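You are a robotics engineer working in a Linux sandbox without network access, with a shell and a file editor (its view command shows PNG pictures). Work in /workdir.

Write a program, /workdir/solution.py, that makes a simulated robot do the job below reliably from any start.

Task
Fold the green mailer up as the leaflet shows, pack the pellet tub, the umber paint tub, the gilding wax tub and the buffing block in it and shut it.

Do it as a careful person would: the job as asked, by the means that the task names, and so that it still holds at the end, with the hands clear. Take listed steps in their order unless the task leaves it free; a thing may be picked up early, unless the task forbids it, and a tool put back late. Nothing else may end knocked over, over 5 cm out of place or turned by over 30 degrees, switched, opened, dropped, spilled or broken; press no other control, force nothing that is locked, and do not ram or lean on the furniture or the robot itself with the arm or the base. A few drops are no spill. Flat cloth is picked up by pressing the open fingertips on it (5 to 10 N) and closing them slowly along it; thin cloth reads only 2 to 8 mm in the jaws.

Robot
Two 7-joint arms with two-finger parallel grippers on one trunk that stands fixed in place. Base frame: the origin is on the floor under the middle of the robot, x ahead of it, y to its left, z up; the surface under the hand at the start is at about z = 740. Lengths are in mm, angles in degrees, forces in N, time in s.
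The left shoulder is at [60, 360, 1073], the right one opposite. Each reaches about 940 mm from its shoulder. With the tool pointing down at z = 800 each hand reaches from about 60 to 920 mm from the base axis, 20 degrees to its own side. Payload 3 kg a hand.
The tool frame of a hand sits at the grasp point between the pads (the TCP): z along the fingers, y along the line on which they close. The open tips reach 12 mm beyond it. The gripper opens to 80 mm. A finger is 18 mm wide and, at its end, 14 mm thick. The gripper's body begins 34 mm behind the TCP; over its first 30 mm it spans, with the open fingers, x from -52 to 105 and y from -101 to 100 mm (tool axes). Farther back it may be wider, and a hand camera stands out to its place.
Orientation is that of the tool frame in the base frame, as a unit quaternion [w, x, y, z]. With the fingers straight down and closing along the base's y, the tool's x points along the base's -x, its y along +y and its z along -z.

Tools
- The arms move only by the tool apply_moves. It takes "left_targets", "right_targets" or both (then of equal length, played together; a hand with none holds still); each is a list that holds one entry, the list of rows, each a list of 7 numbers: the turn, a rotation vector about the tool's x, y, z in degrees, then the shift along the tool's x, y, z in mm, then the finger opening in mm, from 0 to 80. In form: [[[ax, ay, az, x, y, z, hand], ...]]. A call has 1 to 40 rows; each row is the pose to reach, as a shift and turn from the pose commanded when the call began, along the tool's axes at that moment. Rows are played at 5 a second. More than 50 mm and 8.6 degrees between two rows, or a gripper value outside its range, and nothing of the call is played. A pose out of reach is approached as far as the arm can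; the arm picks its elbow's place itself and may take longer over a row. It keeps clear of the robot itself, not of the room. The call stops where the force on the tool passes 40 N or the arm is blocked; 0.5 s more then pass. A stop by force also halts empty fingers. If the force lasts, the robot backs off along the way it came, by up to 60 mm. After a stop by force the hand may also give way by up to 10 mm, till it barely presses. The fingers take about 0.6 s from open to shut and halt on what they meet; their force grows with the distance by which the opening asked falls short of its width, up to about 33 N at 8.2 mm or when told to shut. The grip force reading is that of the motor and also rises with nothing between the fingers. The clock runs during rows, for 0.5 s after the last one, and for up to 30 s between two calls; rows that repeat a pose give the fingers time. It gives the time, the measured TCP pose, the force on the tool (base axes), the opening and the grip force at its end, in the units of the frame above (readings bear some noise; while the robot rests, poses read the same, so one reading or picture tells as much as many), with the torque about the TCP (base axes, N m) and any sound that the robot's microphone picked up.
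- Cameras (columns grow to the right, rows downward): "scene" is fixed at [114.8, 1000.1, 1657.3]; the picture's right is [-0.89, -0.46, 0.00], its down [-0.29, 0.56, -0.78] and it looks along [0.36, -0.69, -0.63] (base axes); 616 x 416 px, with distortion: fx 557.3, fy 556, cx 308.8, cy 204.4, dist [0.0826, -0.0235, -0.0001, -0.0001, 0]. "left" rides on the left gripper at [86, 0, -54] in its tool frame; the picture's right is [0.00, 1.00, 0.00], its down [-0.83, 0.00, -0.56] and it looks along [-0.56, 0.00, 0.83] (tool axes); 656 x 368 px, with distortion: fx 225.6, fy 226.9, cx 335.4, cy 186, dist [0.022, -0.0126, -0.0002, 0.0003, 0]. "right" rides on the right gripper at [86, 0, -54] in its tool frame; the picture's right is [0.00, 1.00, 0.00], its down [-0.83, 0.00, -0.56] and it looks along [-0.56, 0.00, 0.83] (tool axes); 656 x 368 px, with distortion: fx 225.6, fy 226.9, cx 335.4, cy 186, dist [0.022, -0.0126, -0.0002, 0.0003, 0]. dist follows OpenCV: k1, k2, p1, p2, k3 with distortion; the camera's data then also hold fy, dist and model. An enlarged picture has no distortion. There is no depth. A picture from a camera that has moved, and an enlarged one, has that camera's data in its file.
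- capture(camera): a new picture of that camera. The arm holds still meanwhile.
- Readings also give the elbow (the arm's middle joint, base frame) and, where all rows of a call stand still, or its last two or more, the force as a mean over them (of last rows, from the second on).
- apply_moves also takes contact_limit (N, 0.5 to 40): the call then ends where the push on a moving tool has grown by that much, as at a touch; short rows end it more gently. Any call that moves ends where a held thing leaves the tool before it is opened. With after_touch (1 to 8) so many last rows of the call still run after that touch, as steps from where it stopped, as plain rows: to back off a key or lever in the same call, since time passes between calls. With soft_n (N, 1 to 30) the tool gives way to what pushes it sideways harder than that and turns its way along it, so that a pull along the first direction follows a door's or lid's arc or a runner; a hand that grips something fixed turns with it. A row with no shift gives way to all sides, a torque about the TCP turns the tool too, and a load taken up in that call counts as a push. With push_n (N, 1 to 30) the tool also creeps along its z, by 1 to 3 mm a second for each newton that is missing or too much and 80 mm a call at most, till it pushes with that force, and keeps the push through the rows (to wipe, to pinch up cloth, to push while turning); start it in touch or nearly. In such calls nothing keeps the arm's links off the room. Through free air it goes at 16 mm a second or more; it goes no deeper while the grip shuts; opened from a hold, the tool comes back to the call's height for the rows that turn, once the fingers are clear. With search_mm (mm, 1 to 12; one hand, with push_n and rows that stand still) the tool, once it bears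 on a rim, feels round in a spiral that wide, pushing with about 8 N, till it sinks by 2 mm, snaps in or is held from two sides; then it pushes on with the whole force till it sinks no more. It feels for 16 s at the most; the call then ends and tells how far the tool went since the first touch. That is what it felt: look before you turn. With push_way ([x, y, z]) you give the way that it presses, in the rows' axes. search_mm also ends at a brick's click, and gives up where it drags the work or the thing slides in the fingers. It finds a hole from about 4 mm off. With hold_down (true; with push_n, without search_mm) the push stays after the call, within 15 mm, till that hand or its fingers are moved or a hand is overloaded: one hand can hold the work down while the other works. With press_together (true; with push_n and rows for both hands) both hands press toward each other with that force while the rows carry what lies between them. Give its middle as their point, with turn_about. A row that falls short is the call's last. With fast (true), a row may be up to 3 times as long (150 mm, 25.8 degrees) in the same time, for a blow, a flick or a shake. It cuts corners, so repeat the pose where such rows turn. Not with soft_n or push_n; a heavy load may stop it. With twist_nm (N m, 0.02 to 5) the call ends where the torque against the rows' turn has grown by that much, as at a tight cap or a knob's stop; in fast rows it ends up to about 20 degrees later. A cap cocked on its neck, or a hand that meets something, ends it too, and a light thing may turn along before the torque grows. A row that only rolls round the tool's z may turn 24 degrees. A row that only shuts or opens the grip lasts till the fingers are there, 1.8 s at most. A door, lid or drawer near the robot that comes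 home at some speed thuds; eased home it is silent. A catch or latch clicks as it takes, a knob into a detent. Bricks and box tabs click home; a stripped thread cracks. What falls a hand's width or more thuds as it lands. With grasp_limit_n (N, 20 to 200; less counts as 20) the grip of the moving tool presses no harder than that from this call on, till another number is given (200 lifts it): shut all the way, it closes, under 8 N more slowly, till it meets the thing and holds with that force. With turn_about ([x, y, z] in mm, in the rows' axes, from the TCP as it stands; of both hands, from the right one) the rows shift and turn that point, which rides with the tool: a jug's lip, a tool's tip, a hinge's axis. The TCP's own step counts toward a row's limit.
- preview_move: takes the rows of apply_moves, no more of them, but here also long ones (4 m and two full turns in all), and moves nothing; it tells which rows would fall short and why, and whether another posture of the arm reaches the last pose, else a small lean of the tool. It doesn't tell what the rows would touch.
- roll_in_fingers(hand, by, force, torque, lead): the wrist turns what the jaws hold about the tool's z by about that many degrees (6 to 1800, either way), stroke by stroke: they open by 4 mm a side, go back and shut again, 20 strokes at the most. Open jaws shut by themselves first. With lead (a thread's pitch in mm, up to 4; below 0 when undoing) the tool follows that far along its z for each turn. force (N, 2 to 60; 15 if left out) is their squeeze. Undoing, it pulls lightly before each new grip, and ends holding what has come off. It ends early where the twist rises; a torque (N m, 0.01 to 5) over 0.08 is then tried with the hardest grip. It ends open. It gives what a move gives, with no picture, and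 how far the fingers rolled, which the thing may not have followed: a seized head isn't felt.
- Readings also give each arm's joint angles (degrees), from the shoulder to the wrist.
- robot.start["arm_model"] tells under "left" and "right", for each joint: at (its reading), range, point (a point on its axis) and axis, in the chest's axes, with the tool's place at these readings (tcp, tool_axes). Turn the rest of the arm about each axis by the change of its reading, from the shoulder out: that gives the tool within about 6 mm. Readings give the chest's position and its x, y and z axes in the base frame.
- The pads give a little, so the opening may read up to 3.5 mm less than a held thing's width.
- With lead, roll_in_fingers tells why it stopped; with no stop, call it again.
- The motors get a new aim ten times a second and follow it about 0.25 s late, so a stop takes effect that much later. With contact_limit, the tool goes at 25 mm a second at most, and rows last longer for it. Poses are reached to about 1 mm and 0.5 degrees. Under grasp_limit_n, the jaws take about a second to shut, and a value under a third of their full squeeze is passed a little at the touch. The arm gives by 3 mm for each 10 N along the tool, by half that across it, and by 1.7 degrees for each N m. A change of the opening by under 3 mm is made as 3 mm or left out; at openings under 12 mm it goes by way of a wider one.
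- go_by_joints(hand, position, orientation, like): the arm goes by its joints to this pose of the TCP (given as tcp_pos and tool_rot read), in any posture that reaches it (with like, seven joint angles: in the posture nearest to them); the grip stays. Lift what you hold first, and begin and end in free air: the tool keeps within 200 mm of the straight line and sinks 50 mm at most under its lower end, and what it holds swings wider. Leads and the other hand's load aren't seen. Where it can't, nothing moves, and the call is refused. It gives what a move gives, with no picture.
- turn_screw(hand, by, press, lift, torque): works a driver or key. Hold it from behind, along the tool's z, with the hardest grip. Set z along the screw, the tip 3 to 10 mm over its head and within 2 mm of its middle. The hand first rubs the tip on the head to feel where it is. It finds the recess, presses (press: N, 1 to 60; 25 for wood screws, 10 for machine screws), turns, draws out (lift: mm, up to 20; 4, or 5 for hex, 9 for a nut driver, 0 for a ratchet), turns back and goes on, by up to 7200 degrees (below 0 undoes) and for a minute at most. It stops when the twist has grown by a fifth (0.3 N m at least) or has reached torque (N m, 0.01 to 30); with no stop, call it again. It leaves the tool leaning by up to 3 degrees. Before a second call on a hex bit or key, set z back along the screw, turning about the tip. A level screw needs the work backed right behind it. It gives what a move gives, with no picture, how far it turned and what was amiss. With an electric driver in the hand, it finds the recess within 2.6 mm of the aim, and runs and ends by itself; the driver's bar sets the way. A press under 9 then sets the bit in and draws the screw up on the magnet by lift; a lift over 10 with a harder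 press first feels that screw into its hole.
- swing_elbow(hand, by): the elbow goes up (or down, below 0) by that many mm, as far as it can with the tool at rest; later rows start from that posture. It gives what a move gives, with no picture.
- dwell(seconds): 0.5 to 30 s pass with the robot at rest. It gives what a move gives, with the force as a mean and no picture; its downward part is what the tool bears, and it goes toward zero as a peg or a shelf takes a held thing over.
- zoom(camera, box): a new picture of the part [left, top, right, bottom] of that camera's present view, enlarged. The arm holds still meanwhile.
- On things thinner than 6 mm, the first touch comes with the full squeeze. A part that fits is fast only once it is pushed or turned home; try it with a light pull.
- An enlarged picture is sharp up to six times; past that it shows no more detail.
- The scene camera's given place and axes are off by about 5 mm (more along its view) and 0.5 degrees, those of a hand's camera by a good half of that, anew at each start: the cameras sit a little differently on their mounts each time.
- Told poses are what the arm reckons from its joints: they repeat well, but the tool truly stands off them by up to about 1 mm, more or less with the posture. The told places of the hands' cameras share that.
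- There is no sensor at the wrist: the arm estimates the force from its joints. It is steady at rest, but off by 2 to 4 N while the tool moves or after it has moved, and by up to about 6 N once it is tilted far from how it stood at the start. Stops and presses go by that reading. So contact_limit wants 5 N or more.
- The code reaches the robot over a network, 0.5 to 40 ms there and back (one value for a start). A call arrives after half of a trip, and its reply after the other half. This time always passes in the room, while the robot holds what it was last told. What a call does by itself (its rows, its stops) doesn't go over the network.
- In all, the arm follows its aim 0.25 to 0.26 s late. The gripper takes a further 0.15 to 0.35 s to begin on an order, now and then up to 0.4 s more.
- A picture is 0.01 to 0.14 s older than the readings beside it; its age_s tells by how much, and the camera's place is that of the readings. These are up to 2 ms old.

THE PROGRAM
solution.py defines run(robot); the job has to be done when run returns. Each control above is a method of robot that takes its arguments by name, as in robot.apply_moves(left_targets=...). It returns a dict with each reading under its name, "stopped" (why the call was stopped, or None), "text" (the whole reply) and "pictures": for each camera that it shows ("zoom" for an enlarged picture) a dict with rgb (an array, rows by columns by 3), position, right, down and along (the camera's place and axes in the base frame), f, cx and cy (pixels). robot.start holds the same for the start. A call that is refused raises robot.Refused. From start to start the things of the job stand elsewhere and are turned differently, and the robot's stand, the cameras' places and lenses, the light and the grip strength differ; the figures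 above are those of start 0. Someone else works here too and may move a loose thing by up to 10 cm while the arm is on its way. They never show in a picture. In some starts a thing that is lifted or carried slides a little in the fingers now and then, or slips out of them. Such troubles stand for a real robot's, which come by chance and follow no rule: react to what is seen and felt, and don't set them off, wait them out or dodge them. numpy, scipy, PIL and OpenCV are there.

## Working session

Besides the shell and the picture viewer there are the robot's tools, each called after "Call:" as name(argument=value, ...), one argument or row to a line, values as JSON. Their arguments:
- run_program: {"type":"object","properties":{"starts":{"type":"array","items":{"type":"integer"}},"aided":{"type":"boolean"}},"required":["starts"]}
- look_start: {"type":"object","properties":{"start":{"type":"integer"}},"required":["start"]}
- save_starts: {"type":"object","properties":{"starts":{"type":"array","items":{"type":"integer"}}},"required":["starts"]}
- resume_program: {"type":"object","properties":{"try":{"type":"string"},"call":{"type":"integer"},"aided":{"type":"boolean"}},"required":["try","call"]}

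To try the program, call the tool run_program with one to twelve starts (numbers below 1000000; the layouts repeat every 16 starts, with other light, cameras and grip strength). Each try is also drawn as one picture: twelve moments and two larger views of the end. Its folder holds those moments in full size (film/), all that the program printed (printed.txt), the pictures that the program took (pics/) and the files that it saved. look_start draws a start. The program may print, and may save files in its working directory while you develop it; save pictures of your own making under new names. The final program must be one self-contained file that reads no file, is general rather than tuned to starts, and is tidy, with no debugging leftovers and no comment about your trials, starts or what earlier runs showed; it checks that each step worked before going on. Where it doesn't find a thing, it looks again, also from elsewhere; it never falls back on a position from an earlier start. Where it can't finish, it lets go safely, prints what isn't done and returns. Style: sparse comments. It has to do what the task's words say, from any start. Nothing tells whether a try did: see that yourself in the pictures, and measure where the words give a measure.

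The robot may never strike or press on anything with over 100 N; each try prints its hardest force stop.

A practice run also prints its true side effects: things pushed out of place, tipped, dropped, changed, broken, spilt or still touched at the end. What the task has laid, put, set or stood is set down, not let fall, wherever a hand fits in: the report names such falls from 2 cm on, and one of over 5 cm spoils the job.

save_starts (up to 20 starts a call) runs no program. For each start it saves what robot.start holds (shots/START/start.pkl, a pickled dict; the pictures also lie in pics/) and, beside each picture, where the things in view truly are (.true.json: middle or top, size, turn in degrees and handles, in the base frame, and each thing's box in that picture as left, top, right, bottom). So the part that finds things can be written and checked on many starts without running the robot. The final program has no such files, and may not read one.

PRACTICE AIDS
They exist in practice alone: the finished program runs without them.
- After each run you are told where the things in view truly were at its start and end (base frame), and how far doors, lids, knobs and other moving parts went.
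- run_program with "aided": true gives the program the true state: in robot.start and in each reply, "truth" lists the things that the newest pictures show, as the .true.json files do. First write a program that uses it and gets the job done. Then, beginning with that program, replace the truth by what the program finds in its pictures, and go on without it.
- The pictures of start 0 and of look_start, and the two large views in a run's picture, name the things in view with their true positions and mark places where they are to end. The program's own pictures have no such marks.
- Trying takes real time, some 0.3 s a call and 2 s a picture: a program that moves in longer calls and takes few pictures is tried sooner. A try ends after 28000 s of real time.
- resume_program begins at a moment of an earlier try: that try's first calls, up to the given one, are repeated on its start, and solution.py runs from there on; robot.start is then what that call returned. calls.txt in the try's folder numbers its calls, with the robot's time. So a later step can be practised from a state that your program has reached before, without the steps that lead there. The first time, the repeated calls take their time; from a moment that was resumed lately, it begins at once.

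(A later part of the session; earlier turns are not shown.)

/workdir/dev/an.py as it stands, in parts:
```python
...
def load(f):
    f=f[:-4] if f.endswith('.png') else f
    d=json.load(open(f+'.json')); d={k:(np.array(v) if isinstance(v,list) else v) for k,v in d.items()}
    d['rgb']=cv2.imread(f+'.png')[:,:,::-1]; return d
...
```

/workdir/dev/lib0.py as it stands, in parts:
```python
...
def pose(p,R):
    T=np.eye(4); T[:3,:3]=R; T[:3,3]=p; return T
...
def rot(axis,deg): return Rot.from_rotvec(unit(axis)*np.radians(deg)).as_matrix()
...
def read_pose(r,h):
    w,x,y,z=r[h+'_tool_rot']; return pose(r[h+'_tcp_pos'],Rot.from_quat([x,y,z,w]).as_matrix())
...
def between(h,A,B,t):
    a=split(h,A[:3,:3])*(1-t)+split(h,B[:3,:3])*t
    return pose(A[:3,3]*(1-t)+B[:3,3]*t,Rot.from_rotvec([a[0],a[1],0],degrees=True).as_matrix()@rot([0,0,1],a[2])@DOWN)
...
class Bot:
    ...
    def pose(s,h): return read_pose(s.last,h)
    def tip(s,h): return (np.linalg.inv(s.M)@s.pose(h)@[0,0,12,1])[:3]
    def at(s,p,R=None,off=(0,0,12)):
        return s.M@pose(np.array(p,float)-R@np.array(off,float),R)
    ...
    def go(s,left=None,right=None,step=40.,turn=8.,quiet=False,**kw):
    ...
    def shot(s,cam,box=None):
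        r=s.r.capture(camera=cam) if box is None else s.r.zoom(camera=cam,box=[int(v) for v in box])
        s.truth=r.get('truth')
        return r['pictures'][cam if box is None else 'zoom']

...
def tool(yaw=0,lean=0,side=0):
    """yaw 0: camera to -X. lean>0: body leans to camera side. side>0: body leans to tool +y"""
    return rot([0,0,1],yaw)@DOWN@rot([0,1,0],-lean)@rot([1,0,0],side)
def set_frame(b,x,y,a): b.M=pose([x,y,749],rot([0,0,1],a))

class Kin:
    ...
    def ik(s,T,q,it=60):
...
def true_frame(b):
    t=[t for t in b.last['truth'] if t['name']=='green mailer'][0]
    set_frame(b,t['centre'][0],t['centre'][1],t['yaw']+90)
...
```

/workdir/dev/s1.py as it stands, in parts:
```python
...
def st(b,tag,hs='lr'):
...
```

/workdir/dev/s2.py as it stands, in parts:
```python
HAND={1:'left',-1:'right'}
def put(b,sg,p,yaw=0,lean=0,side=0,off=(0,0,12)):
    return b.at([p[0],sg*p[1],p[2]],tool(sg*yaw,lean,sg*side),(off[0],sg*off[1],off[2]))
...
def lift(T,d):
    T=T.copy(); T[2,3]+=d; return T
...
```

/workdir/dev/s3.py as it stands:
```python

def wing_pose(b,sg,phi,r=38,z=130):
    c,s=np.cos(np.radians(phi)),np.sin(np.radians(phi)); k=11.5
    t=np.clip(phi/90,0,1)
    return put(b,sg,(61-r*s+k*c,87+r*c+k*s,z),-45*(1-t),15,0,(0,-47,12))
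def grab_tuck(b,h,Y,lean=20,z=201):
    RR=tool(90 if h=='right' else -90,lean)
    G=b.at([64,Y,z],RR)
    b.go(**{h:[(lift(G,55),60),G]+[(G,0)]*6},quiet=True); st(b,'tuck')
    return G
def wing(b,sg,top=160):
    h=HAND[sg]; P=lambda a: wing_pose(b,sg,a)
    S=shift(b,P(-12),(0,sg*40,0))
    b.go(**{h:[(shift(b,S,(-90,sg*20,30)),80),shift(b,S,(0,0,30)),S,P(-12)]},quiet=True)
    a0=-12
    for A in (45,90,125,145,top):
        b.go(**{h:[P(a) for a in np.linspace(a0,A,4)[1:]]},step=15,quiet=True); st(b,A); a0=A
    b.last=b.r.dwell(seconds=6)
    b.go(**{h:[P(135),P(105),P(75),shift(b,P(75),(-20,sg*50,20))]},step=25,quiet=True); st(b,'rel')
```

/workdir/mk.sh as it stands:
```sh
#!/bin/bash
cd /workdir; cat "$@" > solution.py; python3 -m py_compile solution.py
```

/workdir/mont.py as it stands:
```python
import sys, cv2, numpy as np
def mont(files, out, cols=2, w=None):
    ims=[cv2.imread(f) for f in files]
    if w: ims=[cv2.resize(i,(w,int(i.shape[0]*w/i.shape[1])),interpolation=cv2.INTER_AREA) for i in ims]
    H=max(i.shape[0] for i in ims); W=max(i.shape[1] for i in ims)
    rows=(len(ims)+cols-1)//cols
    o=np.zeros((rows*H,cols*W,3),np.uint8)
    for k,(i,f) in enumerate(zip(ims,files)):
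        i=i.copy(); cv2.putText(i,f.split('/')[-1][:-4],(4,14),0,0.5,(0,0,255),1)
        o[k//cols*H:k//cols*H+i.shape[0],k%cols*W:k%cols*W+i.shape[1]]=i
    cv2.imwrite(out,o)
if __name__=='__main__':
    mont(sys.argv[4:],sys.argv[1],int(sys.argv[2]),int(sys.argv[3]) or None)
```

View /workdir/pics/leaf.png

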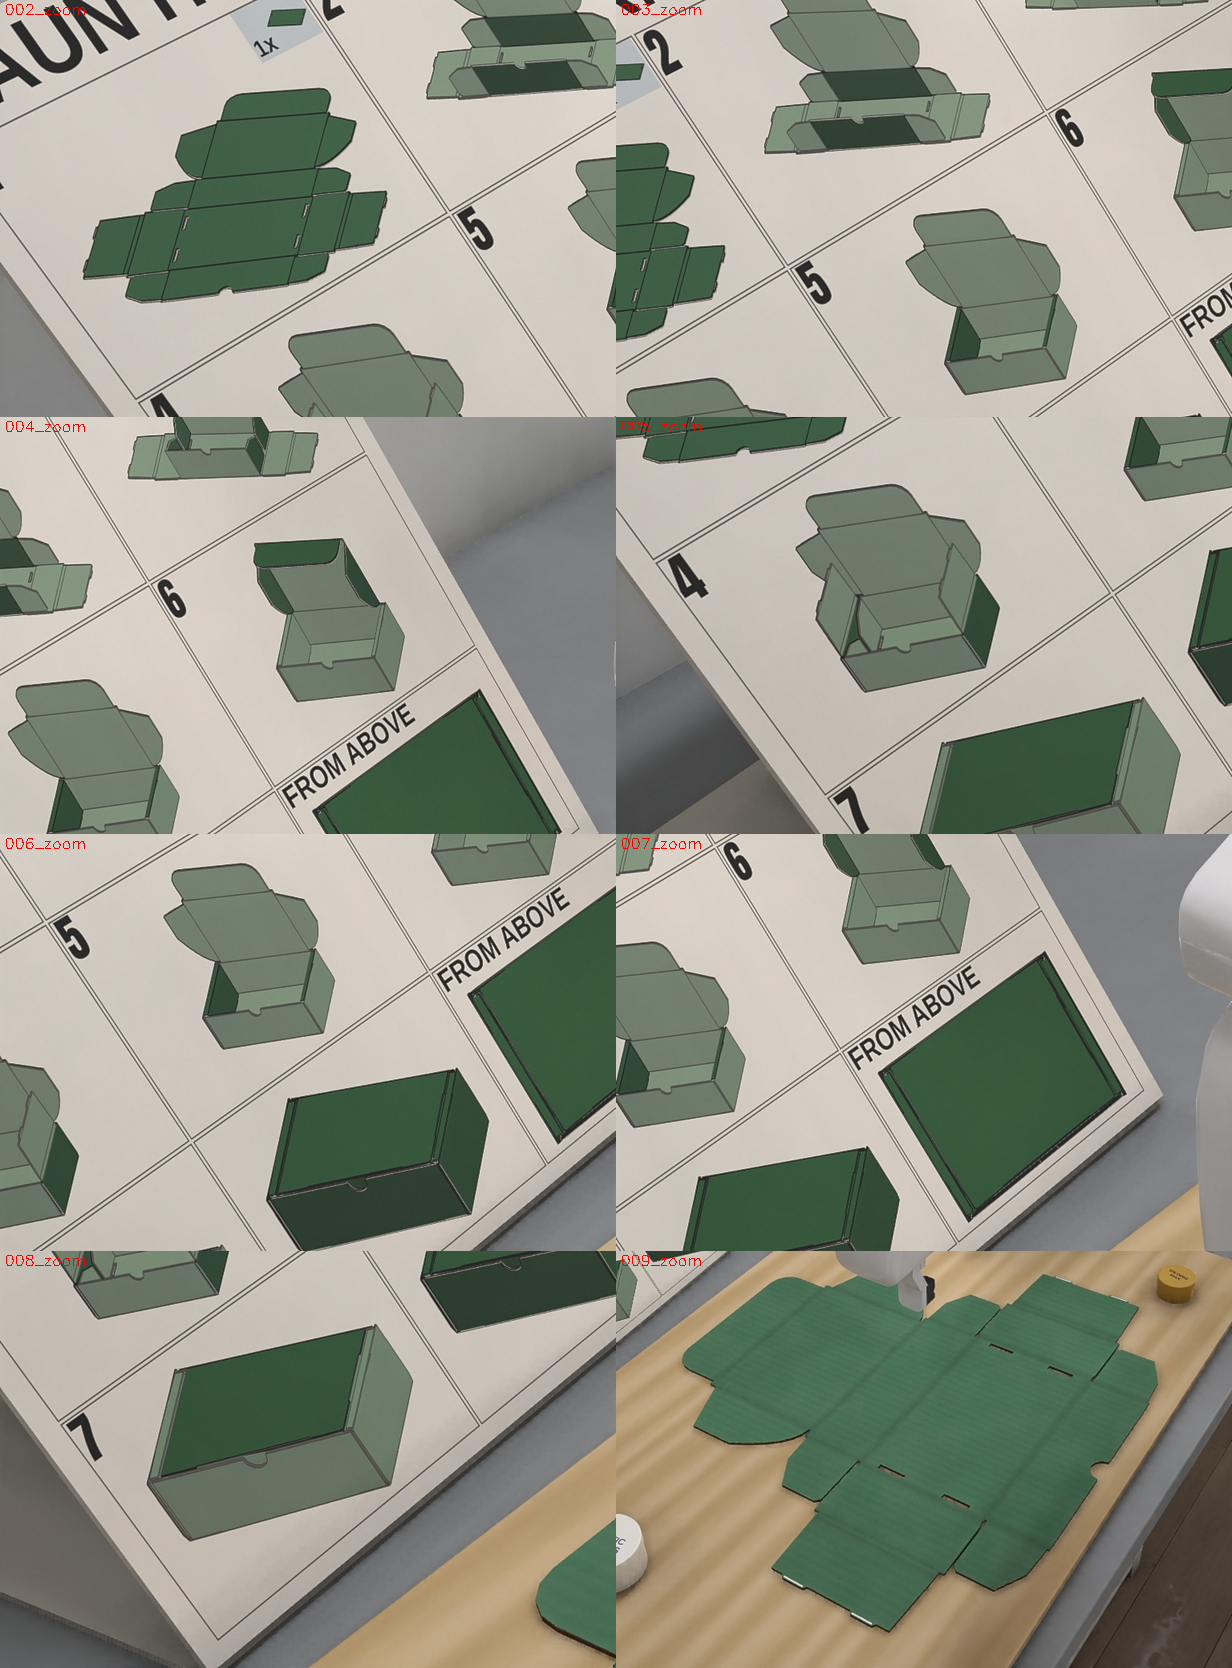

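View /workdir/runs/042_start9/film.png

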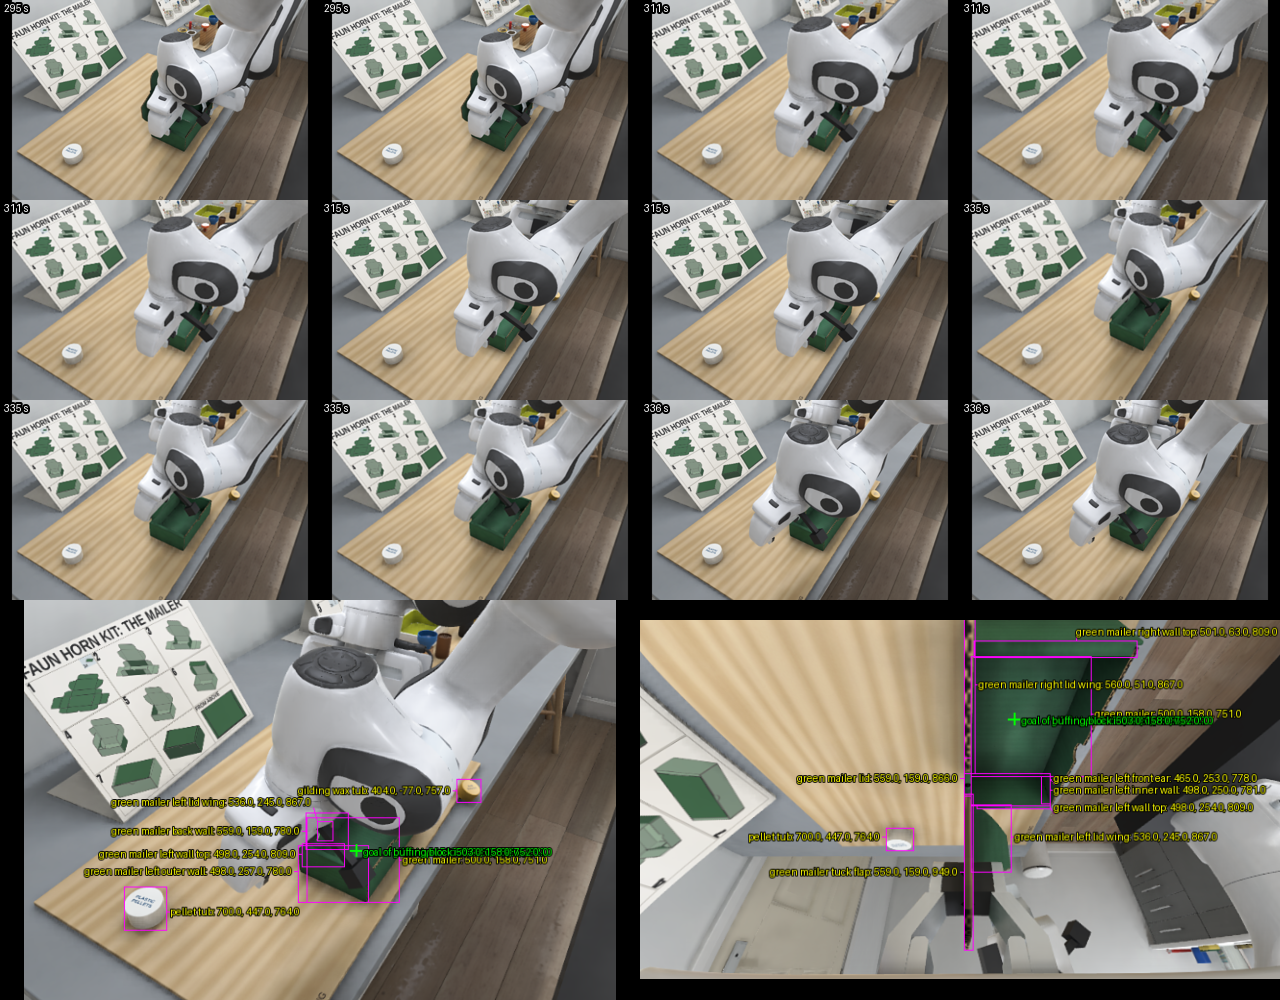

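```bash
cd /workdir
python3 - <<'E'
import json,glob
for f in sorted(glob.glob('shots/9/pics/*.true.json'))[:3]:
    d=json.load(open(f))
    L=d if isinstance(d,list) else d.get('things',d)
    for t in L:
        if 'mailer' not in t['name']: print(f[-22:],t)
E
cat dev/ikc.py dev/an.py
```

```text
ics/000_left.true.json {'name': 'pellet tub', 'centre': [699.0, 447.0, 764.0], 'size': [53.0, 53.0, 30.0], 'yaw': -168.0, 'tilt': 0, 'foot_top_z': [749.0, 779.0], 'box': [429, 207, 468, 242]}
ics/000_left.true.json {'name': 'umber paint tub', 'centre': [690.0, -82.0, 762.0], 'size': [37.0, 37.0, 26.0], 'yaw': 137.0, 'tilt': 0, 'foot_top_z': [749.0, 775.0], 'box': [120, 207, 155, 233]}
ics/000_left.true.json {'name': 'gilding wax tub', 'centre': [480.0, -99.0, 760.0], 'size': [37.0, 37.0, 22.0], 'yaw': 167.0, 'tilt': 0, 'foot_top_z': [749.0, 771.0], 'box': [16, 70, 68, 107]}
ics/000_left.true.json {'name': 'buffing block', 'centre': [696.0, -161.0, 760.0], 'size': [70.0, 36.0, 22.0], 'yaw': -86.0, 'tilt': 0, 'foot_top_z': [749.0, 771.0], 'box': [66, 209, 122, 233]}
ics/000_left.true.json {'name': 'packing board', 'centre': [639.0, 166.0, 744.0], 'size': [700.0, 460.0, 9.0], 'yaw': -89.0, 'tilt': 0, 'foot_top_z': [740.0, 749.0], 'box': [-12, 3, 580, 278]}
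cs/000_right.true.json {'name': 'pellet tub', 'centre': [699.0, 447.0, 764.0], 'size': [53.0, 53.0, 30.0], 'yaw': -168.0, 'tilt': 0, 'foot_top_z': [749.0, 779.0]}
cs/000_right.true.json {'name': 'umber paint tub', 'centre': [690.0, -82.0, 762.0], 'size': [37.0, 37.0, 26.0], 'yaw': 137.0, 'tilt': 0, 'foot_top_z': [749.0, 775.0], 'box': [364, 123, 394, 156]}
cs/000_right.true.json {'name': 'gilding wax tub', 'centre': [480.0, -99.0, 760.0], 'size': [37.0, 37.0, 22.0], 'yaw': 167.0, 'tilt': 0, 'foot_top_z': [749.0, 771.0]}
cs/000_right.true.json {'name': 'buffing block', 'centre': [696.0, -161.0, 760.0], 'size': [70.0, 36.0, 22.0], 'yaw': -86.0, 'tilt': 0, 'foot_top_z': [749.0, 771.0], 'box': [292, 127, 346, 159]}
cs/000_right.true.json {'name': 'packing board', 'centre': [639.0, 166.0, 744.0], 'size': [700.0, 460.0, 9.0], 'yaw': -89.0, 'tilt': 0, 'foot_top_z': [740.0, 749.0], 'box': [289, -22, 686, 230]}
cs/000_scene.true.json {'name': 'pellet tub', 'centre': [699.0, 447.0, 764.0], 'size': [53.0, 53.0, 30.0], 'yaw': -168.0, 'tilt': 0, 'foot_top_z': [749.0, 779.0], 'box': [104, 298, 148, 343]}
cs/000_scene.true.json {'name': 'umber paint tub', 'centre': [690.0, -82.0, 762.0], 'size': [37.0, 37.0, 26.0], 'yaw': 137.0, 'tilt': 0, 'foot_top_z': [749.0, 775.0], 'box': [319, 140, 337, 158]}
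cs/000_scene.true.json {'name': 'gilding wax tub', 'centre': [480.0, -99.0, 760.0], 'size': [37.0, 37.0, 22.0], 'yaw': 167.0, 'tilt': 0, 'foot_top_z': [749.0, 771.0], 'box': [417, 167, 439, 188]}
cs/000_scene.true.json {'name': 'buffing block', 'centre': [696.0, -161.0, 760.0], 'size': [70.0, 36.0, 22.0], 'yaw': -86.0, 'tilt': 0, 'foot_top_z': [749.0, 771.0], 'box': [341, 118, 360, 144]}
cs/000_scene.true.json {'name': 'packing board', 'centre': [639.0, 166.0, 744.0], 'size': [700.0, 460.0, 9.0], 'yaw': -89.0, 'tilt': 0, 'foot_top_z': [740.0, 749.0], 'box': [8, 131, 477, 422]}
import sys; sys.path.insert(0,'/workdir/dev')
from lib0 import *
st=pickle.load(open('/workdir/shots/9/start.pkl','rb'))
for x in (385,460,540):
  for y in (-25,80,190):
    M=pose([x,y,749],np.eye(3))
    out=f"{x} {y}"
    for h,sg in (('left',1),('right',-1)):
        k=Kin(st,h); q=k.q0.copy(); ok=True
        A=read_pose(st,h)
        W=[M@pose(np.array([0,sg*y,z])-tool(sg*90,l)@[0,0,12],tool(sg*90,l)) for y,z,l in ((200,160,0),(160,110,-75),(96,62,-75))]
        for T in W:
            for t in np.linspace(0,1,12)[1:]:
                q,o=k.ik(between(h,A,T,t),q); ok&=o
            A=T
        c=k.balls(q); L=(np.linalg.inv(M)@np.c_[c,np.ones(len(c))].T).T
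        arm=k.link<6
        out+=f" | {h[0]} {ok} q{np.round(q).astype(int)} z{(L[arm,2]-k.r[arm]).min():.0f} y{(sg*L[:,1]+k.r)[L[:,2]-k.r<200].max():.0f}"
    print(out)
import sys; sys.path.insert(0,'/workdir/dev')
from lib0 import *
def load(f):
    f=f[:-4] if f.endswith('.png') else f
    d=json.load(open(f+'.json')); d={k:(np.array(v) if isinstance(v,list) else v) for k,v in d.items()}
    d['rgb']=cv2.imread(f+'.png')[:,:,::-1]; return d
def ortho(pic,o,ex,ey,xr,yr,s):
    xs=np.arange(xr[0],xr[1],1/s); ys=np.arange(yr[0],yr[1],1/s)
    X,Y=np.meshgrid(xs,ys); P=np.array(o)+X[...,None]*np.array(ex)+Y[...,None]*np.array(ey)
    uv=project(pic,P.reshape(-1,3)).reshape(*X.shape,2).astype(np.float32)
    return cv2.remap(np.ascontiguousarray(pic['rgb'][:,:,::-1]),uv[...,0],uv[...,1],cv2.INTER_CUBIC)
def grid(im,xr,yr,s,d=10):
    o=im.copy()
    for x in range(int(np.ceil(xr[0]/d))*d,int(xr[1]),d):
        u=int(round((x-xr[0])*s)); cv2.line(o,(u,0),(u,im.shape[0]),(0,0,255),1)
    for y in range(int(np.ceil(yr[0]/d))*d,int(yr[1]),d):
        v=int(round((y-yr[0])*s)); cv2.line(o,(0,v),(im.shape[1],v),(0,0,255),1)
    o=cv2.addWeighted(o,.25,im,.75,0)
    for x in range(int(np.ceil(xr[0]/d/2))*d*2,int(xr[1]),2*d): cv2.putText(o,str(x),(int((x-xr[0])*s)-10,12),0,.4,(255,0,0),1)
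    for y in range(int(np.ceil(yr[0]/d/2))*d*2,int(yr[1]),2*d): cv2.putText(o,str(y),(0,int((y-yr[0])*s)+4),0,.4,(255,0,0),1)
    return o
```

```bash
cd /workdir; cat > dev/e7.py <<'E'

def thing(b,n):
    for cam in ('left','right','scene'):
        for t in b.last.get('truth') or []:
            if t['name']==n: return t
        b.shot(cam); b.last['truth']=b.truth
    for t in b.last.get('truth') or []:
        if t['name']==n: return t
def W(p,R): return pose(np.array(p,float)-R@[0,0,12],R)
def pack(b,h,n,wd,rel,push=None):
    t=thing(b,n); print(t)
    c=np.array(t['centre']); yaw=0
    if 'block' in n: yaw=(t['yaw']+90)%180-90
    R=tool(yaw); z=c[2]-t['size'][2]/2+12
    b.go(**{h:[(W([c[0],c[1],900],R),80),W([c[0],c[1],z+30],R),W([c[0],c[1],z],R)]},quiet=True)
    f0=b.r.dwell(seconds=.5)[h+'_contact_force']
    b.go(**{h:[(None,0)]*3},grasp_limit_n=20,quiet=True); print(b.last[h+'_grip_width'],b.last[h+'_grip_force'])
    b.go(**{h:[W([c[0],c[1],850],R)]},quiet=True)
    print(f0,b.r.dwell(seconds=.5)[h+'_contact_force'])
    P=lambda x,y,z: b.at([x,y,z],tool(0,0))
    sg=1 if h=='left' else -1
    b.go(**{h:[P(-25,sg*170,105),P(-15,rel[1],100),P(*rel,70),P(*rel,30)]},quiet=True)
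    b.go(**{h:[P(*rel,17.5)]},step=6,quiet=True); st(b,'down',h[0])
    b.go(**{h:[(None,wd+8)]*3},quiet=True)
    if push:
        x=rel[0]-wd/2-12
        b.go(**{h:[P(x,rel[1],18)]+[(P(x,rel[1],18),wd*.45)]*3+[P(push[0]-wd*.445-9,push[1],18),P(push[0]-wd*.445-15,push[1],18)]},step=12,quiet=True); st(b,'push',h[0])
    p=b.tip(h)
    b.go(**{h:[P(p[0]-3,p[1],110)]},quiet=True); b.shot(h); b.last['truth']=b.truth
    for t in b.truth:
        if 'mailer' not in t['name']: print('   ',t['name'],np.round((np.linalg.inv(b.M)@[*t['centre'],1])[:3]),t['tilt'],t['yaw'])
    b.go(**{h:[P(-40,sg*230,200)]},quiet=True)
def run(robot):
    b=Bot(robot); set_frame(b,495,158,1)
    b.go(right=[(b.at([-40,-230,230],tool(0,0)),80)],left=[(b.at([-40,230,230],tool(0,0)),80)],quiet=True)
    b.shot('left'); b.last['truth']=b.truth; true_frame(b); st(b,'start')
    pack(b,'left','pellet tub',53,(0,28),(28,48))
    pack(b,'right','umber paint tub',37,(-8,-10),(35,0))
    pack(b,'right','gilding wax tub',37,(-26,38))
    pack(b,'right','buffing block',36,(-12,-41))
    st(b,'end')
E
./mk.sh dev/lib0.py dev/s1.py dev/s2.py dev/s3.py dev/e7.py
```

```text
(no output)
```

Call:
resume_program(
  try="runs/042_start9",
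  call=153,
  aided=true,
)

```text
start 9: the program ran to its end; ended at 398 s after 49 calls; force stops 3, the hardest at 57 N; side effects: none; picture: runs/043_start9/film.png
truly, at the start (base frame, mm): green mailer middle [548.0, 164.0, 750.0], turned -89.0 degrees; pellet tub middle [699.0, 447.0, 764.0], turned -168.0 degrees; green mailer inside top [552.0, 164.0, 752.0], turned -89.0 degrees; umber paint tub middle [690.0, -82.0, 762.0], turned 137.0 degrees; gilding wax tub middle [480.0, -99.0, 760.0], turned 167.0 degrees; buffing block middle [696.0, -161.0, 760.0], turned -86.0 degrees; green mailer left outer wall middle [545.0, 291.0, 750.0], turned to 0.0 degrees (shut 90.0, open 0.0); green mailer left front ear middle [458.0, 283.0, 750.0], turned to -0.0 degrees (shut 90.0, open 0.0); green mailer left wall top middle [544.0, 324.0, 750.0], turned to -0.0 degrees (shut 90.0, open 0.0); green mailer left inner wall middle [543.0, 355.0, 750.0], turned to -0.0 degrees (shut 90.0, open 0.0); green mailer front wall middle [460.0, 162.0, 750.0], turned to 0.0 degrees (shut 90.0, open 0.0); green mailer left back ear middle [632.0, 287.0, 750.0], turned to 0.0 degrees (shut 90.0, open 0.0); green mailer right inner wall middle [552.0, -28.0, 750.0], turned to -0.0 degrees (shut 90.0, open 0.0); green mailer back wall middle [636.0, 166.0, 750.0], turned to -0.0 degrees (shut 90.0, open 0.0); packing board middle [639.0, 166.0, 744.0], turned -89.0 degrees; green mailer right wall top middle [551.0, 4.0, 750.0], turned to -0.0 degrees (shut 90.0, open 0.0)
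truly, at the end (base frame, mm): green mailer middle [343.0, 111.0, 82.0], turned -107.0 degrees; pellet tub middle [530.0, 203.0, 764.0], turned -152.0 degrees; green mailer inside top [342.0, 111.0, 78.0], turned -107.0 degrees; umber paint tub middle [528.0, 158.0, 762.0], turned 148.0 degrees; gilding wax tub middle [466.0, 195.0, 760.0], turned 56.0 degrees; buffing block middle [483.0, 116.0, 760.0], turned 1.0 degrees; packing board middle [640.0, 166.0, 744.0], turned -89.0 degrees; dial thermometer middle [688.0, -405.0, 801.0], turned -90.0 degrees
truly, parts that move: green mailer left outer wall turns from 90 (shut) to 0 (open) degrees: 0 at the start, 0 to 89.7 on the way, 89.5 at the end; green mailer left front ear turns from 90 (shut) to 0 (open) degrees: -0 at the start, -0 to 89.5 on the way, 89.5 at the end; green mailer left wall top turns from 90 (shut) to 0 (open) degrees: -0 at the start, -0 to 95.3 on the way, 95 at the end; green mailer left inner wall turns from 90 (shut) to 0 (open) degrees: -0 at the start, -0 to 103.3 on the way, 84.2 at the end; green mailer front wall turns from 90 (shut) to 0 (open) degrees: 0 at the start, 0 to 89.8 on the way, 89.8 at the end; green mailer left back ear turns from 90 (shut) to 0 (open) degrees: 0 at the start, 0 to 0 on the way, 0 at the end; green mailer right inner wall turns from 90 (shut) to 0 (open) degrees: -0 at the start, -0 to 97.6 on the way, 88.5 at the end; green mailer back wall turns from 90 (shut) to 0 (open) degrees: -0 at the start, -0 to 90.9 on the way, 90.1 at the end
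t': 0, 'foot_top_z': [749.0, 779.0]}
52.9 17.7
[0.4, 0.2, -0.1] [-0.7, -0.1, -0.9]
  >> stopped in row 13 (left hand): the force on the tool passed its limit at 57 N (the readings are from after the stop); the commanded pose is now the measured one
  >> stopped in row 7 (left hand): the force on the tool passed its limit at 47 N (the readings are from after the stop); the commanded pose is now the measured one
# down M[-81 -81  19]y21t17 BW=91 FW=90 LIW=94 LLW=2 LOW=90 LWT=85 L=24 RBE=90 RIW=97 RWT=82 l[-1 26 70]F[0 0 6] 119/118
  >> stopped in row 6 (left hand): the force on the tool passed its limit at 54 N (the readings are from after the stop); the commanded pose is now the measured one
# push M[-114  -68   37]y0t37 BW=90 FW=90 LIW=84 LLW=-10 LOW=90 LWT=95 L=69 RBE=90 RIW=88 RLW=-15 RWT=91 l[-22  26  48]F[-2  0  7] 131/113
    pellet tub [ 9. 23. 15.] 0 -165.0
    packing board [146.   5.  -5.] 0 -89.0
  >> heard: thud, thud
{'name': 'umber paint tub', 'centre': [691.0, -82.0, 762.0], 'size': [37.0, 37.0, 26.0], 'yaw': 137.0, 'tilt': 0, 'foot_top_z': [749.0, 775.0]}
36.1 17.1
[-0.6, -1.0, 16.5] [0.1, 0.1, -0.8]
# down M[-152  -44 -667]y-18t121  r[-6 -9 22]F[ 1 -2  7] 106/91
# push M[-152  -44 -667]y-18t121  r[ 4  0 18]F[ 1 -1  0] 108/84
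    pellet tub [37. 44. 15.] 0 -152.0
    umber paint tub [34. -1. 13.] 0 148.0
    gilding wax tub [ -94. -233.    8.] 20 57.0
    buffing block [ 198. -300.   11.] 0 -86.0
    packing board [146.   5.  -5.] 0 -89.0
{'name': 'gilding wax tub', 'centre': [404.0, -77.0, 757.0], 'size': [37.0, 37.0, 22.0], 'yaw': 57.0, 'tilt': 20, 'foot_top_z': [737.0, 776.0]}
36.5 17.1
[-2.1, 0.9, -0.2] [0.3, -0.3, -0.1]
# down M[-152  -44 -667]y-18t121  r[-26  38  18]F[-2  1  1] 72/41
    pellet tub [37. 44. 15.] 0 -152.0
    umber paint tub [34. -1. 13.] 0 148.0
    gilding wax tub [-27.  37.  11.] 0 56.0
    buffing block [ 198. -300.   11.] 0 -86.0
    packing board [146.   5.  -5.] 0 -89.0
{'name': 'buffing block', 'centre': [697.0, -139.0, 760.0], 'size': [70.0, 36.0, 22.0], 'yaw': -86.0, 'tilt': 0, 'foot_top_z': [749.0, 771.0]}
35.5 17.2
[0.4, 1.8, 0.7] [-0.3, 0.1, -1.2]
# down M[-152  -44 -667]y-18t121  r[-12 -41  17]F[0 1 0] 129/123
    pellet tub [37. 44. 15.] 0 -152.0
    umber paint tub [34. -1. 13.] 0 148.0
    gilding wax tub [-27.  37.  11.] 0 56.0
    buffing block [-12. -42.  11.] 0 1.0
    packing board [146.   5.  -5.] 0 -89.0
# end M[-152  -44 -667]y-18t121  l[-43 229 200]F[-1  0  1] r[ -41 -230  200]F[1 1 1] 245/316
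```

```bash
cd /workdir
python3 - <<'E'
s=open('dev/e7.py').read()
s=s.replace("if 'block' in n: yaw=(t['yaw']+90)%180-90","if 'block' in n: yaw=(t['yaw']+90)%180-90\n    if 'umber' in n: yaw=80")
s=s.replace("b.go(**{h:[(W([c[0],c[1],900],R),80),","sg=1 if h=='left' else -1\n    b.go(**{h:[b.at([-40,sg*280,200],tool(0,0)),(W([c[0],c[1],900],R),wd+20),")
s=s.replace("b.go(**{h:[P(-25,sg*170,105),","b.go(**{h:[P(max(-30,b.tip(h)[0]),sg*290,105),P(-30,sg*290,105),P(-25,sg*170,105),")
s=s.replace("    st(b,'end')","    st(b,'end'); b.shot('scene')")
open('dev/e7.py','w').write(s)
E
./mk.sh dev/lib0.py dev/s1.py dev/s2.py dev/s3.py dev/e7.py
```

```text
(no output)
```

Call:
resume_program(
  try="runs/042_start9",
  call=153,
  aided=true,
)

```text
start 9: the program ran to its end; ended at 406 s after 49 calls; force stops 0; side effects: none; picture: runs/044_start9/film.png
truly, at the start (base frame, mm): green mailer middle [548.0, 164.0, 750.0], turned -89.0 degrees; pellet tub middle [699.0, 447.0, 764.0], turned -168.0 degrees; green mailer inside top [552.0, 164.0, 752.0], turned -89.0 degrees; umber paint tub middle [690.0, -82.0, 762.0], turned 137.0 degrees; gilding wax tub middle [480.0, -99.0, 760.0], turned 167.0 degrees; buffing block middle [696.0, -161.0, 760.0], turned -86.0 degrees; green mailer left outer wall middle [545.0, 291.0, 750.0], turned to 0.0 degrees (shut 90.0, open 0.0); green mailer left front ear middle [458.0, 283.0, 750.0], turned to -0.0 degrees (shut 90.0, open 0.0); green mailer left wall top middle [544.0, 324.0, 750.0], turned to -0.0 degrees (shut 90.0, open 0.0); green mailer left inner wall middle [543.0, 355.0, 750.0], turned to -0.0 degrees (shut 90.0, open 0.0); green mailer front wall middle [460.0, 162.0, 750.0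], turned to 0.0 degrees (shut 90.0, open 0.0); green mailer left back ear middle [632.0, 287.0, 750.0], turned to 0.0 degrees (shut 90.0, open 0.0); green mailer right inner wall middle [552.0, -28.0, 750.0], turned to -0.0 degrees (shut 90.0, open 0.0); green mailer back wall middle [636.0, 166.0, 750.0], turned to -0.0 degrees (shut 90.0, open 0.0); packing board middle [639.0, 166.0, 744.0], turned -89.0 degrees; green mailer right wall top middle [551.0, 4.0, 750.0], turned to -0.0 degrees (shut 90.0, open 0.0)
truly, at the end (base frame, mm): green mailer middle [497.0, 159.0, 750.0], turned -89.0 degrees; pellet tub middle [526.0, 201.0, 767.0], turned -168.0 degrees; green mailer inside top [501.0, 159.0, 752.0], turned -89.0 degrees; umber paint tub middle [528.0, 156.0, 765.0], turned 62.0 degrees; gilding wax tub middle [468.0, 195.0, 763.0], turned 56.0 degrees; buffing block middle [483.0, 116.0, 763.0], turned 1.0 degrees; green mailer left lid wing middle [555.0, 268.0, 867.0], turned to 1.2 degrees (shut 90.0, open 0.0); green mailer right lid wing middle [558.0, 51.0, 867.0], turned to 0.5 degrees (shut 90.0, open 0.0); green mailer left wall top middle [495.0, 254.0, 809.0], turned to 82.6 degrees (shut 90.0, open 0.0); green mailer right wall top middle [498.0, 64.0, 809.0], turned to 81.6 degrees (shut 90.0, open 0.0); green mailer left outer wall middle [495.0, 257.0, 780.0], turned to 89.6 degrees (shut 90.0, open 0.0); green mailer right outer wall middle [498.0, 60.0, 780.0], turned to 89.6 degrees (shut 90.0, open 0.0); green mailer left inner wall middle [495.0, 250.0, 781.0], turned to 96.6 degrees (shut 90.0, open 0.0); green mailer right inner wall middle [498.0, 68.0, 781.0], turned to 97.6 degrees (shut 90.0, open 0.0); green mailer left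 back ear middle [529.0, 254.0, 779.0], turned to 89.5 degrees (shut 90.0, open 0.0); green mailer tuck flap middle [558.0, 160.0, 949.0], turned to 0.0 degrees (shut 90.0, open 0.0)
truly, parts that move: green mailer left outer wall turns from 90 (shut) to 0 (open) degrees: 0 at the start, 0 to 89.7 on the way, 89.6 at the end; green mailer left front ear turns from 90 (shut) to 0 (open) degrees: -0 at the start, -0 to 89.5 on the way, 89.5 at the end; green mailer left wall top turns from 90 (shut) to 0 (open) degrees: -0 at the start, -0 to 82.6 on the way, 82.6 at the end; green mailer left inner wall turns from 90 (shut) to 0 (open) degrees: -0 at the start, -0 to 103.3 on the way, 96.6 at the end; green mailer front wall turns from 90 (shut) to 0 (open) degrees: 0 at the start, 0 to 89.8 on the way, 89.8 at the end; green mailer left back ear turns from 90 (shut) to 0 (open) degrees: 0 at the start, 0 to 89.5 on the way, 89.5 at the end; green mailer right inner wall turns from 90 (shut) to 0 (open) degrees: -0 at the start, -0 to 97.6 on the way, 97.6 at the end; green mailer back wall turns from 90 (shut) to 0 (open) degrees: -0 at the start, -0 to 89.3 on the way, 89.3 at the end
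# start M[0 0 1]y0t0 BW=89 FW=90 LIW=97 LLW=1 LOW=90 LWT=83 RBE=90 RIW=98 ROW=90 RWT=82 l[-38 230 230]F[ 0  1 -1] r[ -38 -230  231]F[-1  1  0] 246/317
{'name': 'pellet tub', 'centre': [700.0, 447.0, 764.0], 'size': [53.0, 53.0, 30.0], 'yaw': -168.0, 'tilt': 0, 'foot_top_z': [749.0, 779.0]}
52.9 19.2
[0.3, 1.4, 1.7] [-0.3, 1.0, -1.0]
# down M[0 0 1]y0t0 BW=89 FW=90 LIW=97 LLW=1 LOW=90 LWT=83 RBE=90 RIW=98 ROW=90 RWT=82 l[ 0 29 17]F[0 0 1] 148/115
# push M[2 1 1]y0t0 BW=89 FW=90 LIW=97 LLW=1 LOW=90 LWT=83 RBE=90 RIW=98 ROW=90 RWT=82 l[-10  49  18]F[0 0 0] 163/132
    pellet tub [29. 38. 18.] 0 -175.0
    umber paint tub [ 193. -243.   13.] 0 137.0
    buffing block [ 197. -322.   11.] 0 -86.0
{'name': 'umber paint tub', 'centre': [691.0, -82.0, 762.0], 'size': [37.0, 37.0, 26.0], 'yaw': 137.0, 'tilt': 0, 'foot_top_z': [749.0, 775.0]}
36.5 17.9
[0.4, 0.3, -0.4] [-1.7, 1.1, -0.9]
# down M[2 1 1]y0t0 BW=89 FW=90 LIW=97 LOW=90 LWT=83 RIW=98 ROW=90 RWT=82 r[ -8 -11  17]F[-1  0  1] 110/91
# push M[3 1 1]y0t0 BW=89 FW=90 LIW=97 LOW=90 LWT=83 RIW=98 ROW=90 RWT=82 r[ 4 -1 17]F[-1  0  0] 107/84
    pellet tub [33. 42. 18.] 0 -168.0
    umber paint tub [34. -3. 16.] 0 62.0
    gilding wax tub [ -94. -233.    8.] 20 57.0
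    buffing block [ 197. -322.   11.] 0 -86.0
{'name': 'gilding wax tub', 'centre': [404.0, -77.0, 757.0], 'size': [37.0, 37.0, 22.0], 'yaw': 57.0, 'tilt': 20, 'foot_top_z': [737.0, 776.0]}
36.5 19.1
[0.2, 0.0, 0.4] [-0.2, 1.2, -0.9]
# down M[3 1 1]y0t0 BW=89 FW=90 LIW=97 LOW=90 LWT=83 RFE=90 RIW=98 ROW=90 RWT=82 r[-26  38  21]F[-1 -2  7] 71/40
    pellet tub [33. 42. 18.] 0 -168.0
    umber paint tub [34. -3. 16.] 0 62.0
    gilding wax tub [-25.  37.  14.] 0 56.0
    buffing block [ 197. -322.   11.] 0 -86.0
{'name': 'buffing block', 'centre': [697.0, -161.0, 760.0], 'size': [70.0, 36.0, 22.0], 'yaw': -86.0, 'tilt': 0, 'foot_top_z': [749.0, 771.0]}
35.5 19.6
[0.7, 0.6, 0.3] [0.1, 1.2, 0.3]
# down M[3 1 1]y0t0 BW=89 FW=90 LIW=97 LOW=90 LWT=83 RIW=98 ROW=90 RWT=82 r[-12 -42  18]F[ 1 -2  1] 128/121
    pellet tub [33. 42. 18.] 0 -168.0
    umber paint tub [34. -3. 16.] 0 62.0
    gilding wax tub [-25.  37.  14.] 0 56.0
    buffing block [-12. -42.  14.] 0 1.0
# end M[3 1 1]y0t0 LFE=90 LIW=97 LLW=1 LOW=90 LWT=83 RFE=90 RIW=98 ROW=90 RWT=82 l[-39 230 200]F[0 1 0] r[ -39 -230  200]F[1 0 0] 245/316
```

```bash
cd /workdir; tail -3 runs/044_start9/calls.txt; ls runs/044_start9/pics | grep png; python3 mont.py pics/m.png 2 640 $(ls runs/044_start9/pics/*.png | tail -4)
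```

```text
200 404.2 s capture
201 406.0 s apply_moves
202 406.0 s capture
204_left.png
216_left.png
230_right.png
242_right.png
254_right.png
256_scene.png
```

View /workdir/pics/m.png

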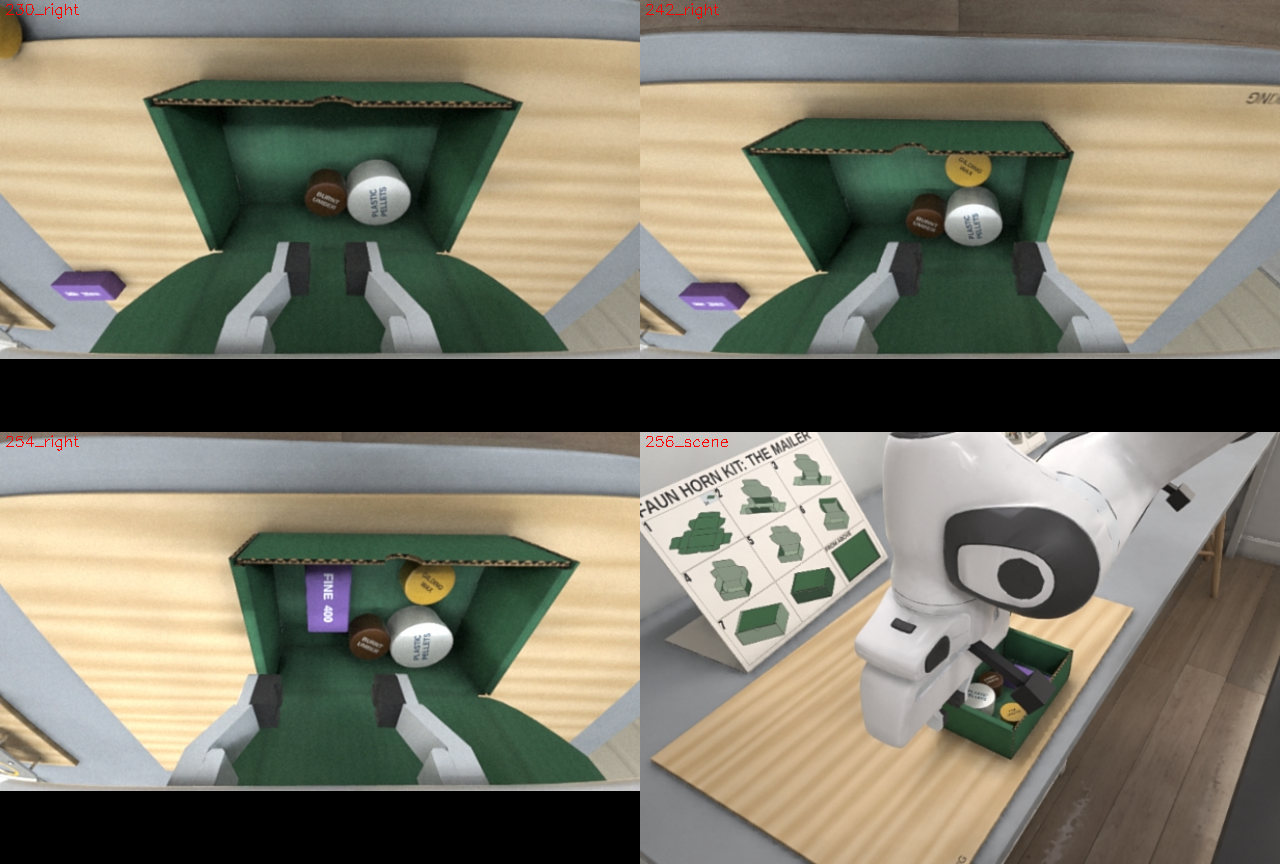

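```bash
cd /workdir; cat > dev/ikp.py <<'E'
import sys; sys.path.insert(0,'/workdir/dev')
from lib0 import *
st=pickle.load(open('/workdir/shots/9/start.pkl','rb'))
print(st['arm_model']['right']['range'])
for x in (385,460,540):
  for y in (-25,80,190):
    M=pose([x,y,749],np.eye(3))
    out=f"{x} {y}"
    for h,sg in (('left',1),('right',-1)):
        k=Kin(st,h); q=k.q0.copy()
        A=read_pose(st,h); R=tool(-sg*90,20)
        G=pose(np.array([59,sg*25,203])-R@[0,0,12],R)
        for t in np.linspace(0,1,12)[1:]: q,o=k.ik(between(h,A,M@G,t),q)
        best=0;qq=q
        for a in range(0,111,5):
            Rr=rot([0,1,0],-a); p=np.array([59,0,174.])
            q,o=k.ik(M@pose(p-Rr@p,Rr)@G,q)
            if not o: break
            best=a
            if a==90: qq=q
        out+=f" | {h[0]} {best} q{np.round(qq).astype(int)}"
    print(out)
E
python3 dev/ikp.py
```

```text
[[-164.0, 164.0], [-99.0, 99.0], [-164.0, 164.0], [6.0, 174.0], [-164.0, 164.0], [-33.0, 179.0], [-209.0, 119.0]]
385 -25 | l 110 q[   9   18   49  156 -145   88   73] | r 40 q[ 16  -4  21 144  34  32 -81]
385 80 | l 35 q[ 28  -9   2 149  33  34 -86] | r 110 q[  61   16    3  147 -135   79   78]
385 190 | l 30 q[ 24 -16  -9 155  28  38 -96] | r 110 q[  90   29  -22  128 -123   67   75]
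460 -25 | l 45 q[ 20  10  15 127  25  34 -74] | r 40 q[  7   6  24 132  26  35 -80]
460 80 | l 55 q[ 19   2   7 136  30  37 -88] | r 45 q[ 11  16  29 121  14  33 -63]
460 190 | l 35 q[  16   -3   -3  141   30   41 -100] | r 110 q[ 108   45  -51  118 -122   47   87]
540 -25 | l 50 q[ 14  20  18 112  18  39 -73] | r 45 q[  2  18  26 117  17  39 -76]
540 80 | l 40 q[ 11  13  11 121  25  41 -87] | r 50 q[  9  27  28 106   7  39 -62]
540 190 | l 40 q[  8   9   3 126  28  45 -99] | r 75 q[ 19  39  28  88  -3  43 -49]
```

```bash
cd /workdir; cat >> dev/s3.py <<'E'
def u2(a): return np.array([np.cos(np.radians(a)),np.sin(np.radians(a))])
def corner(th): return np.array([59,59.5])+114.4*u2(180-th)
def on_tuck(th,ta,r): return corner(th)+r*u2(180-th+ta)+1.5*u2(90-th+ta)
def on_lid(th,a): return corner(th)-a*u2(180-th)+1.5*u2(90-th)
def xz(b,sg,p,t,off): return put(b,sg,(p[0],0,p[1]),-90,0,-t,off)
def crease(b,sg,top=112):
    h=HAND[sg]
    P=lambda th,t,dz=0: xz(b,sg,corner(th)+21*u2(90+t)-[0,dz],t,(0,0,12))
    b.go(**{h:[(lift(P(90,0),50),50),P(90,0)]+[(P(90,0),0)]*5},quiet=True)
    b.go(**{h:[P(90+8*k,36*k,2.5*k) for k in (.25,.5,.75,1)]},quiet=True); st(b,'roll',h[0])
    b.last=b.r.dwell(seconds=3)
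    b.go(**{h:[P(92,24)]},quiet=True)
    b.go(**{h:[(None,80)]*4},quiet=True); st(b,'open',h[0])
    Q=lambda th,ta,up=0: xz(b,sg,corner(th)+52*u2(180-th+ta)+[0,up],np.interp(ta,(25,80,115),(4,14,33)),(0,-np.interp(ta,(20,60),(25,38)),-34))
    b.go(**{h:[Q(90,24,12),Q(90,24,0)]},quiet=True); st(b,'palm',h[0])
    for ta,th in ((45,89),(65,88),(85,87),(100,86),(top,85)):
        b.go(**{h:[Q(th,ta-10),Q(th,ta)]},step=10,quiet=True); st(b,ta,h[0])
    b.last=b.r.dwell(seconds=6)
    b.go(**{h:[Q(80,95),Q(70,80)]},step=15,quiet=True); st(b,'back',h[0])
    b.go(**{h:[Q(78,62),Q(80,60,45)]},step=15,quiet=True); st(b,'rel',h[0])
def cradle(b,sg,th,ta,a,r,up=0):
    f,l=on_tuck(th,ta,r),on_lid(th,a); d=l-f
    return xz(b,sg,(f+l)/2+[0,up],np.degrees(np.arctan2(d[1],d[0])),(0,0,12)),min(80,float(np.linalg.norm(d)))
def shut(b,sg):
    h=HAND[sg]
    C=lambda *a: cradle(b,sg,*a)
    b.go(**{h:[C(80,64,25,38,35)]*2+[C(80,64,25,38)]},quiet=True); st(b,'cr',h[0])
    for k in ((68,66,30,40),(55,68,35,44),(42,68,38,50),(39,78,42,50),(38,88,44,49),(36,102,46,45),(34,116,48,40),(26,116,50,36),(19,110,52,28)):
        T,w=C(*k); b.go(**{h:[(T,w)]*2},step=10,quiet=True); st(b,f'{k} w{w:.0f}',h[0])
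    b.shot(h)
    L=lambda th,a,w,t: (xz(b,sg,on_lid(th,a),t,(0,w/2,12)),w)
    b.go(**{h:[L(19,52,62,8)]*2+[L(19,52,78,4)]*3},step=10,quiet=True); st(b,'free',h[0])
    for th in (12,6,0,-5):
        b.go(**{h:[L(th,48,78,0)]*2},step=6,quiet=True); st(b,th,h[0])
    b.go(**{h:[lift(L(0,48,78,0)[0],60)]},step=15,quiet=True); st(b,'off',h[0])
E
cat > dev/e8.py <<'E'

def run(robot):
    b=Bot(robot); set_frame(b,497,159,1)
    for sg in (-1,1):
        o=HAND[-sg]
        b.go(**{o:put(b,-sg,(-20,120,270),-90,20)},quiet=True)
        G=grab_tuck(b,o,-sg*50); b.shot(o)
        wing(b,sg)
        b.go(**{o:[(G,50)]*3+[lift(G,65)]},quiet=True)
        if sg<0: b.go(left=put(b,1,(-40,230,230)),right=put(b,-1,(-40,200,270)),quiet=True)
    b.go(right=put(b,-1,(-40,260,270),-60),left=put(b,1,(-40,150,270),-60),quiet=True); b.shot('right'); b.shot('left')
    crease(b,1)
    shut(b,1)
    b.shot('right'); b.shot('left')
E
sed -i 's/G=b.at(\[64,Y,z\],RR)/G=b.at([59.5,Y,z],RR)/' dev/s3.py
./mk.sh dev/lib0.py dev/s1.py dev/s2.py dev/s3.py dev/e8.py
```

```text
(no output)
```

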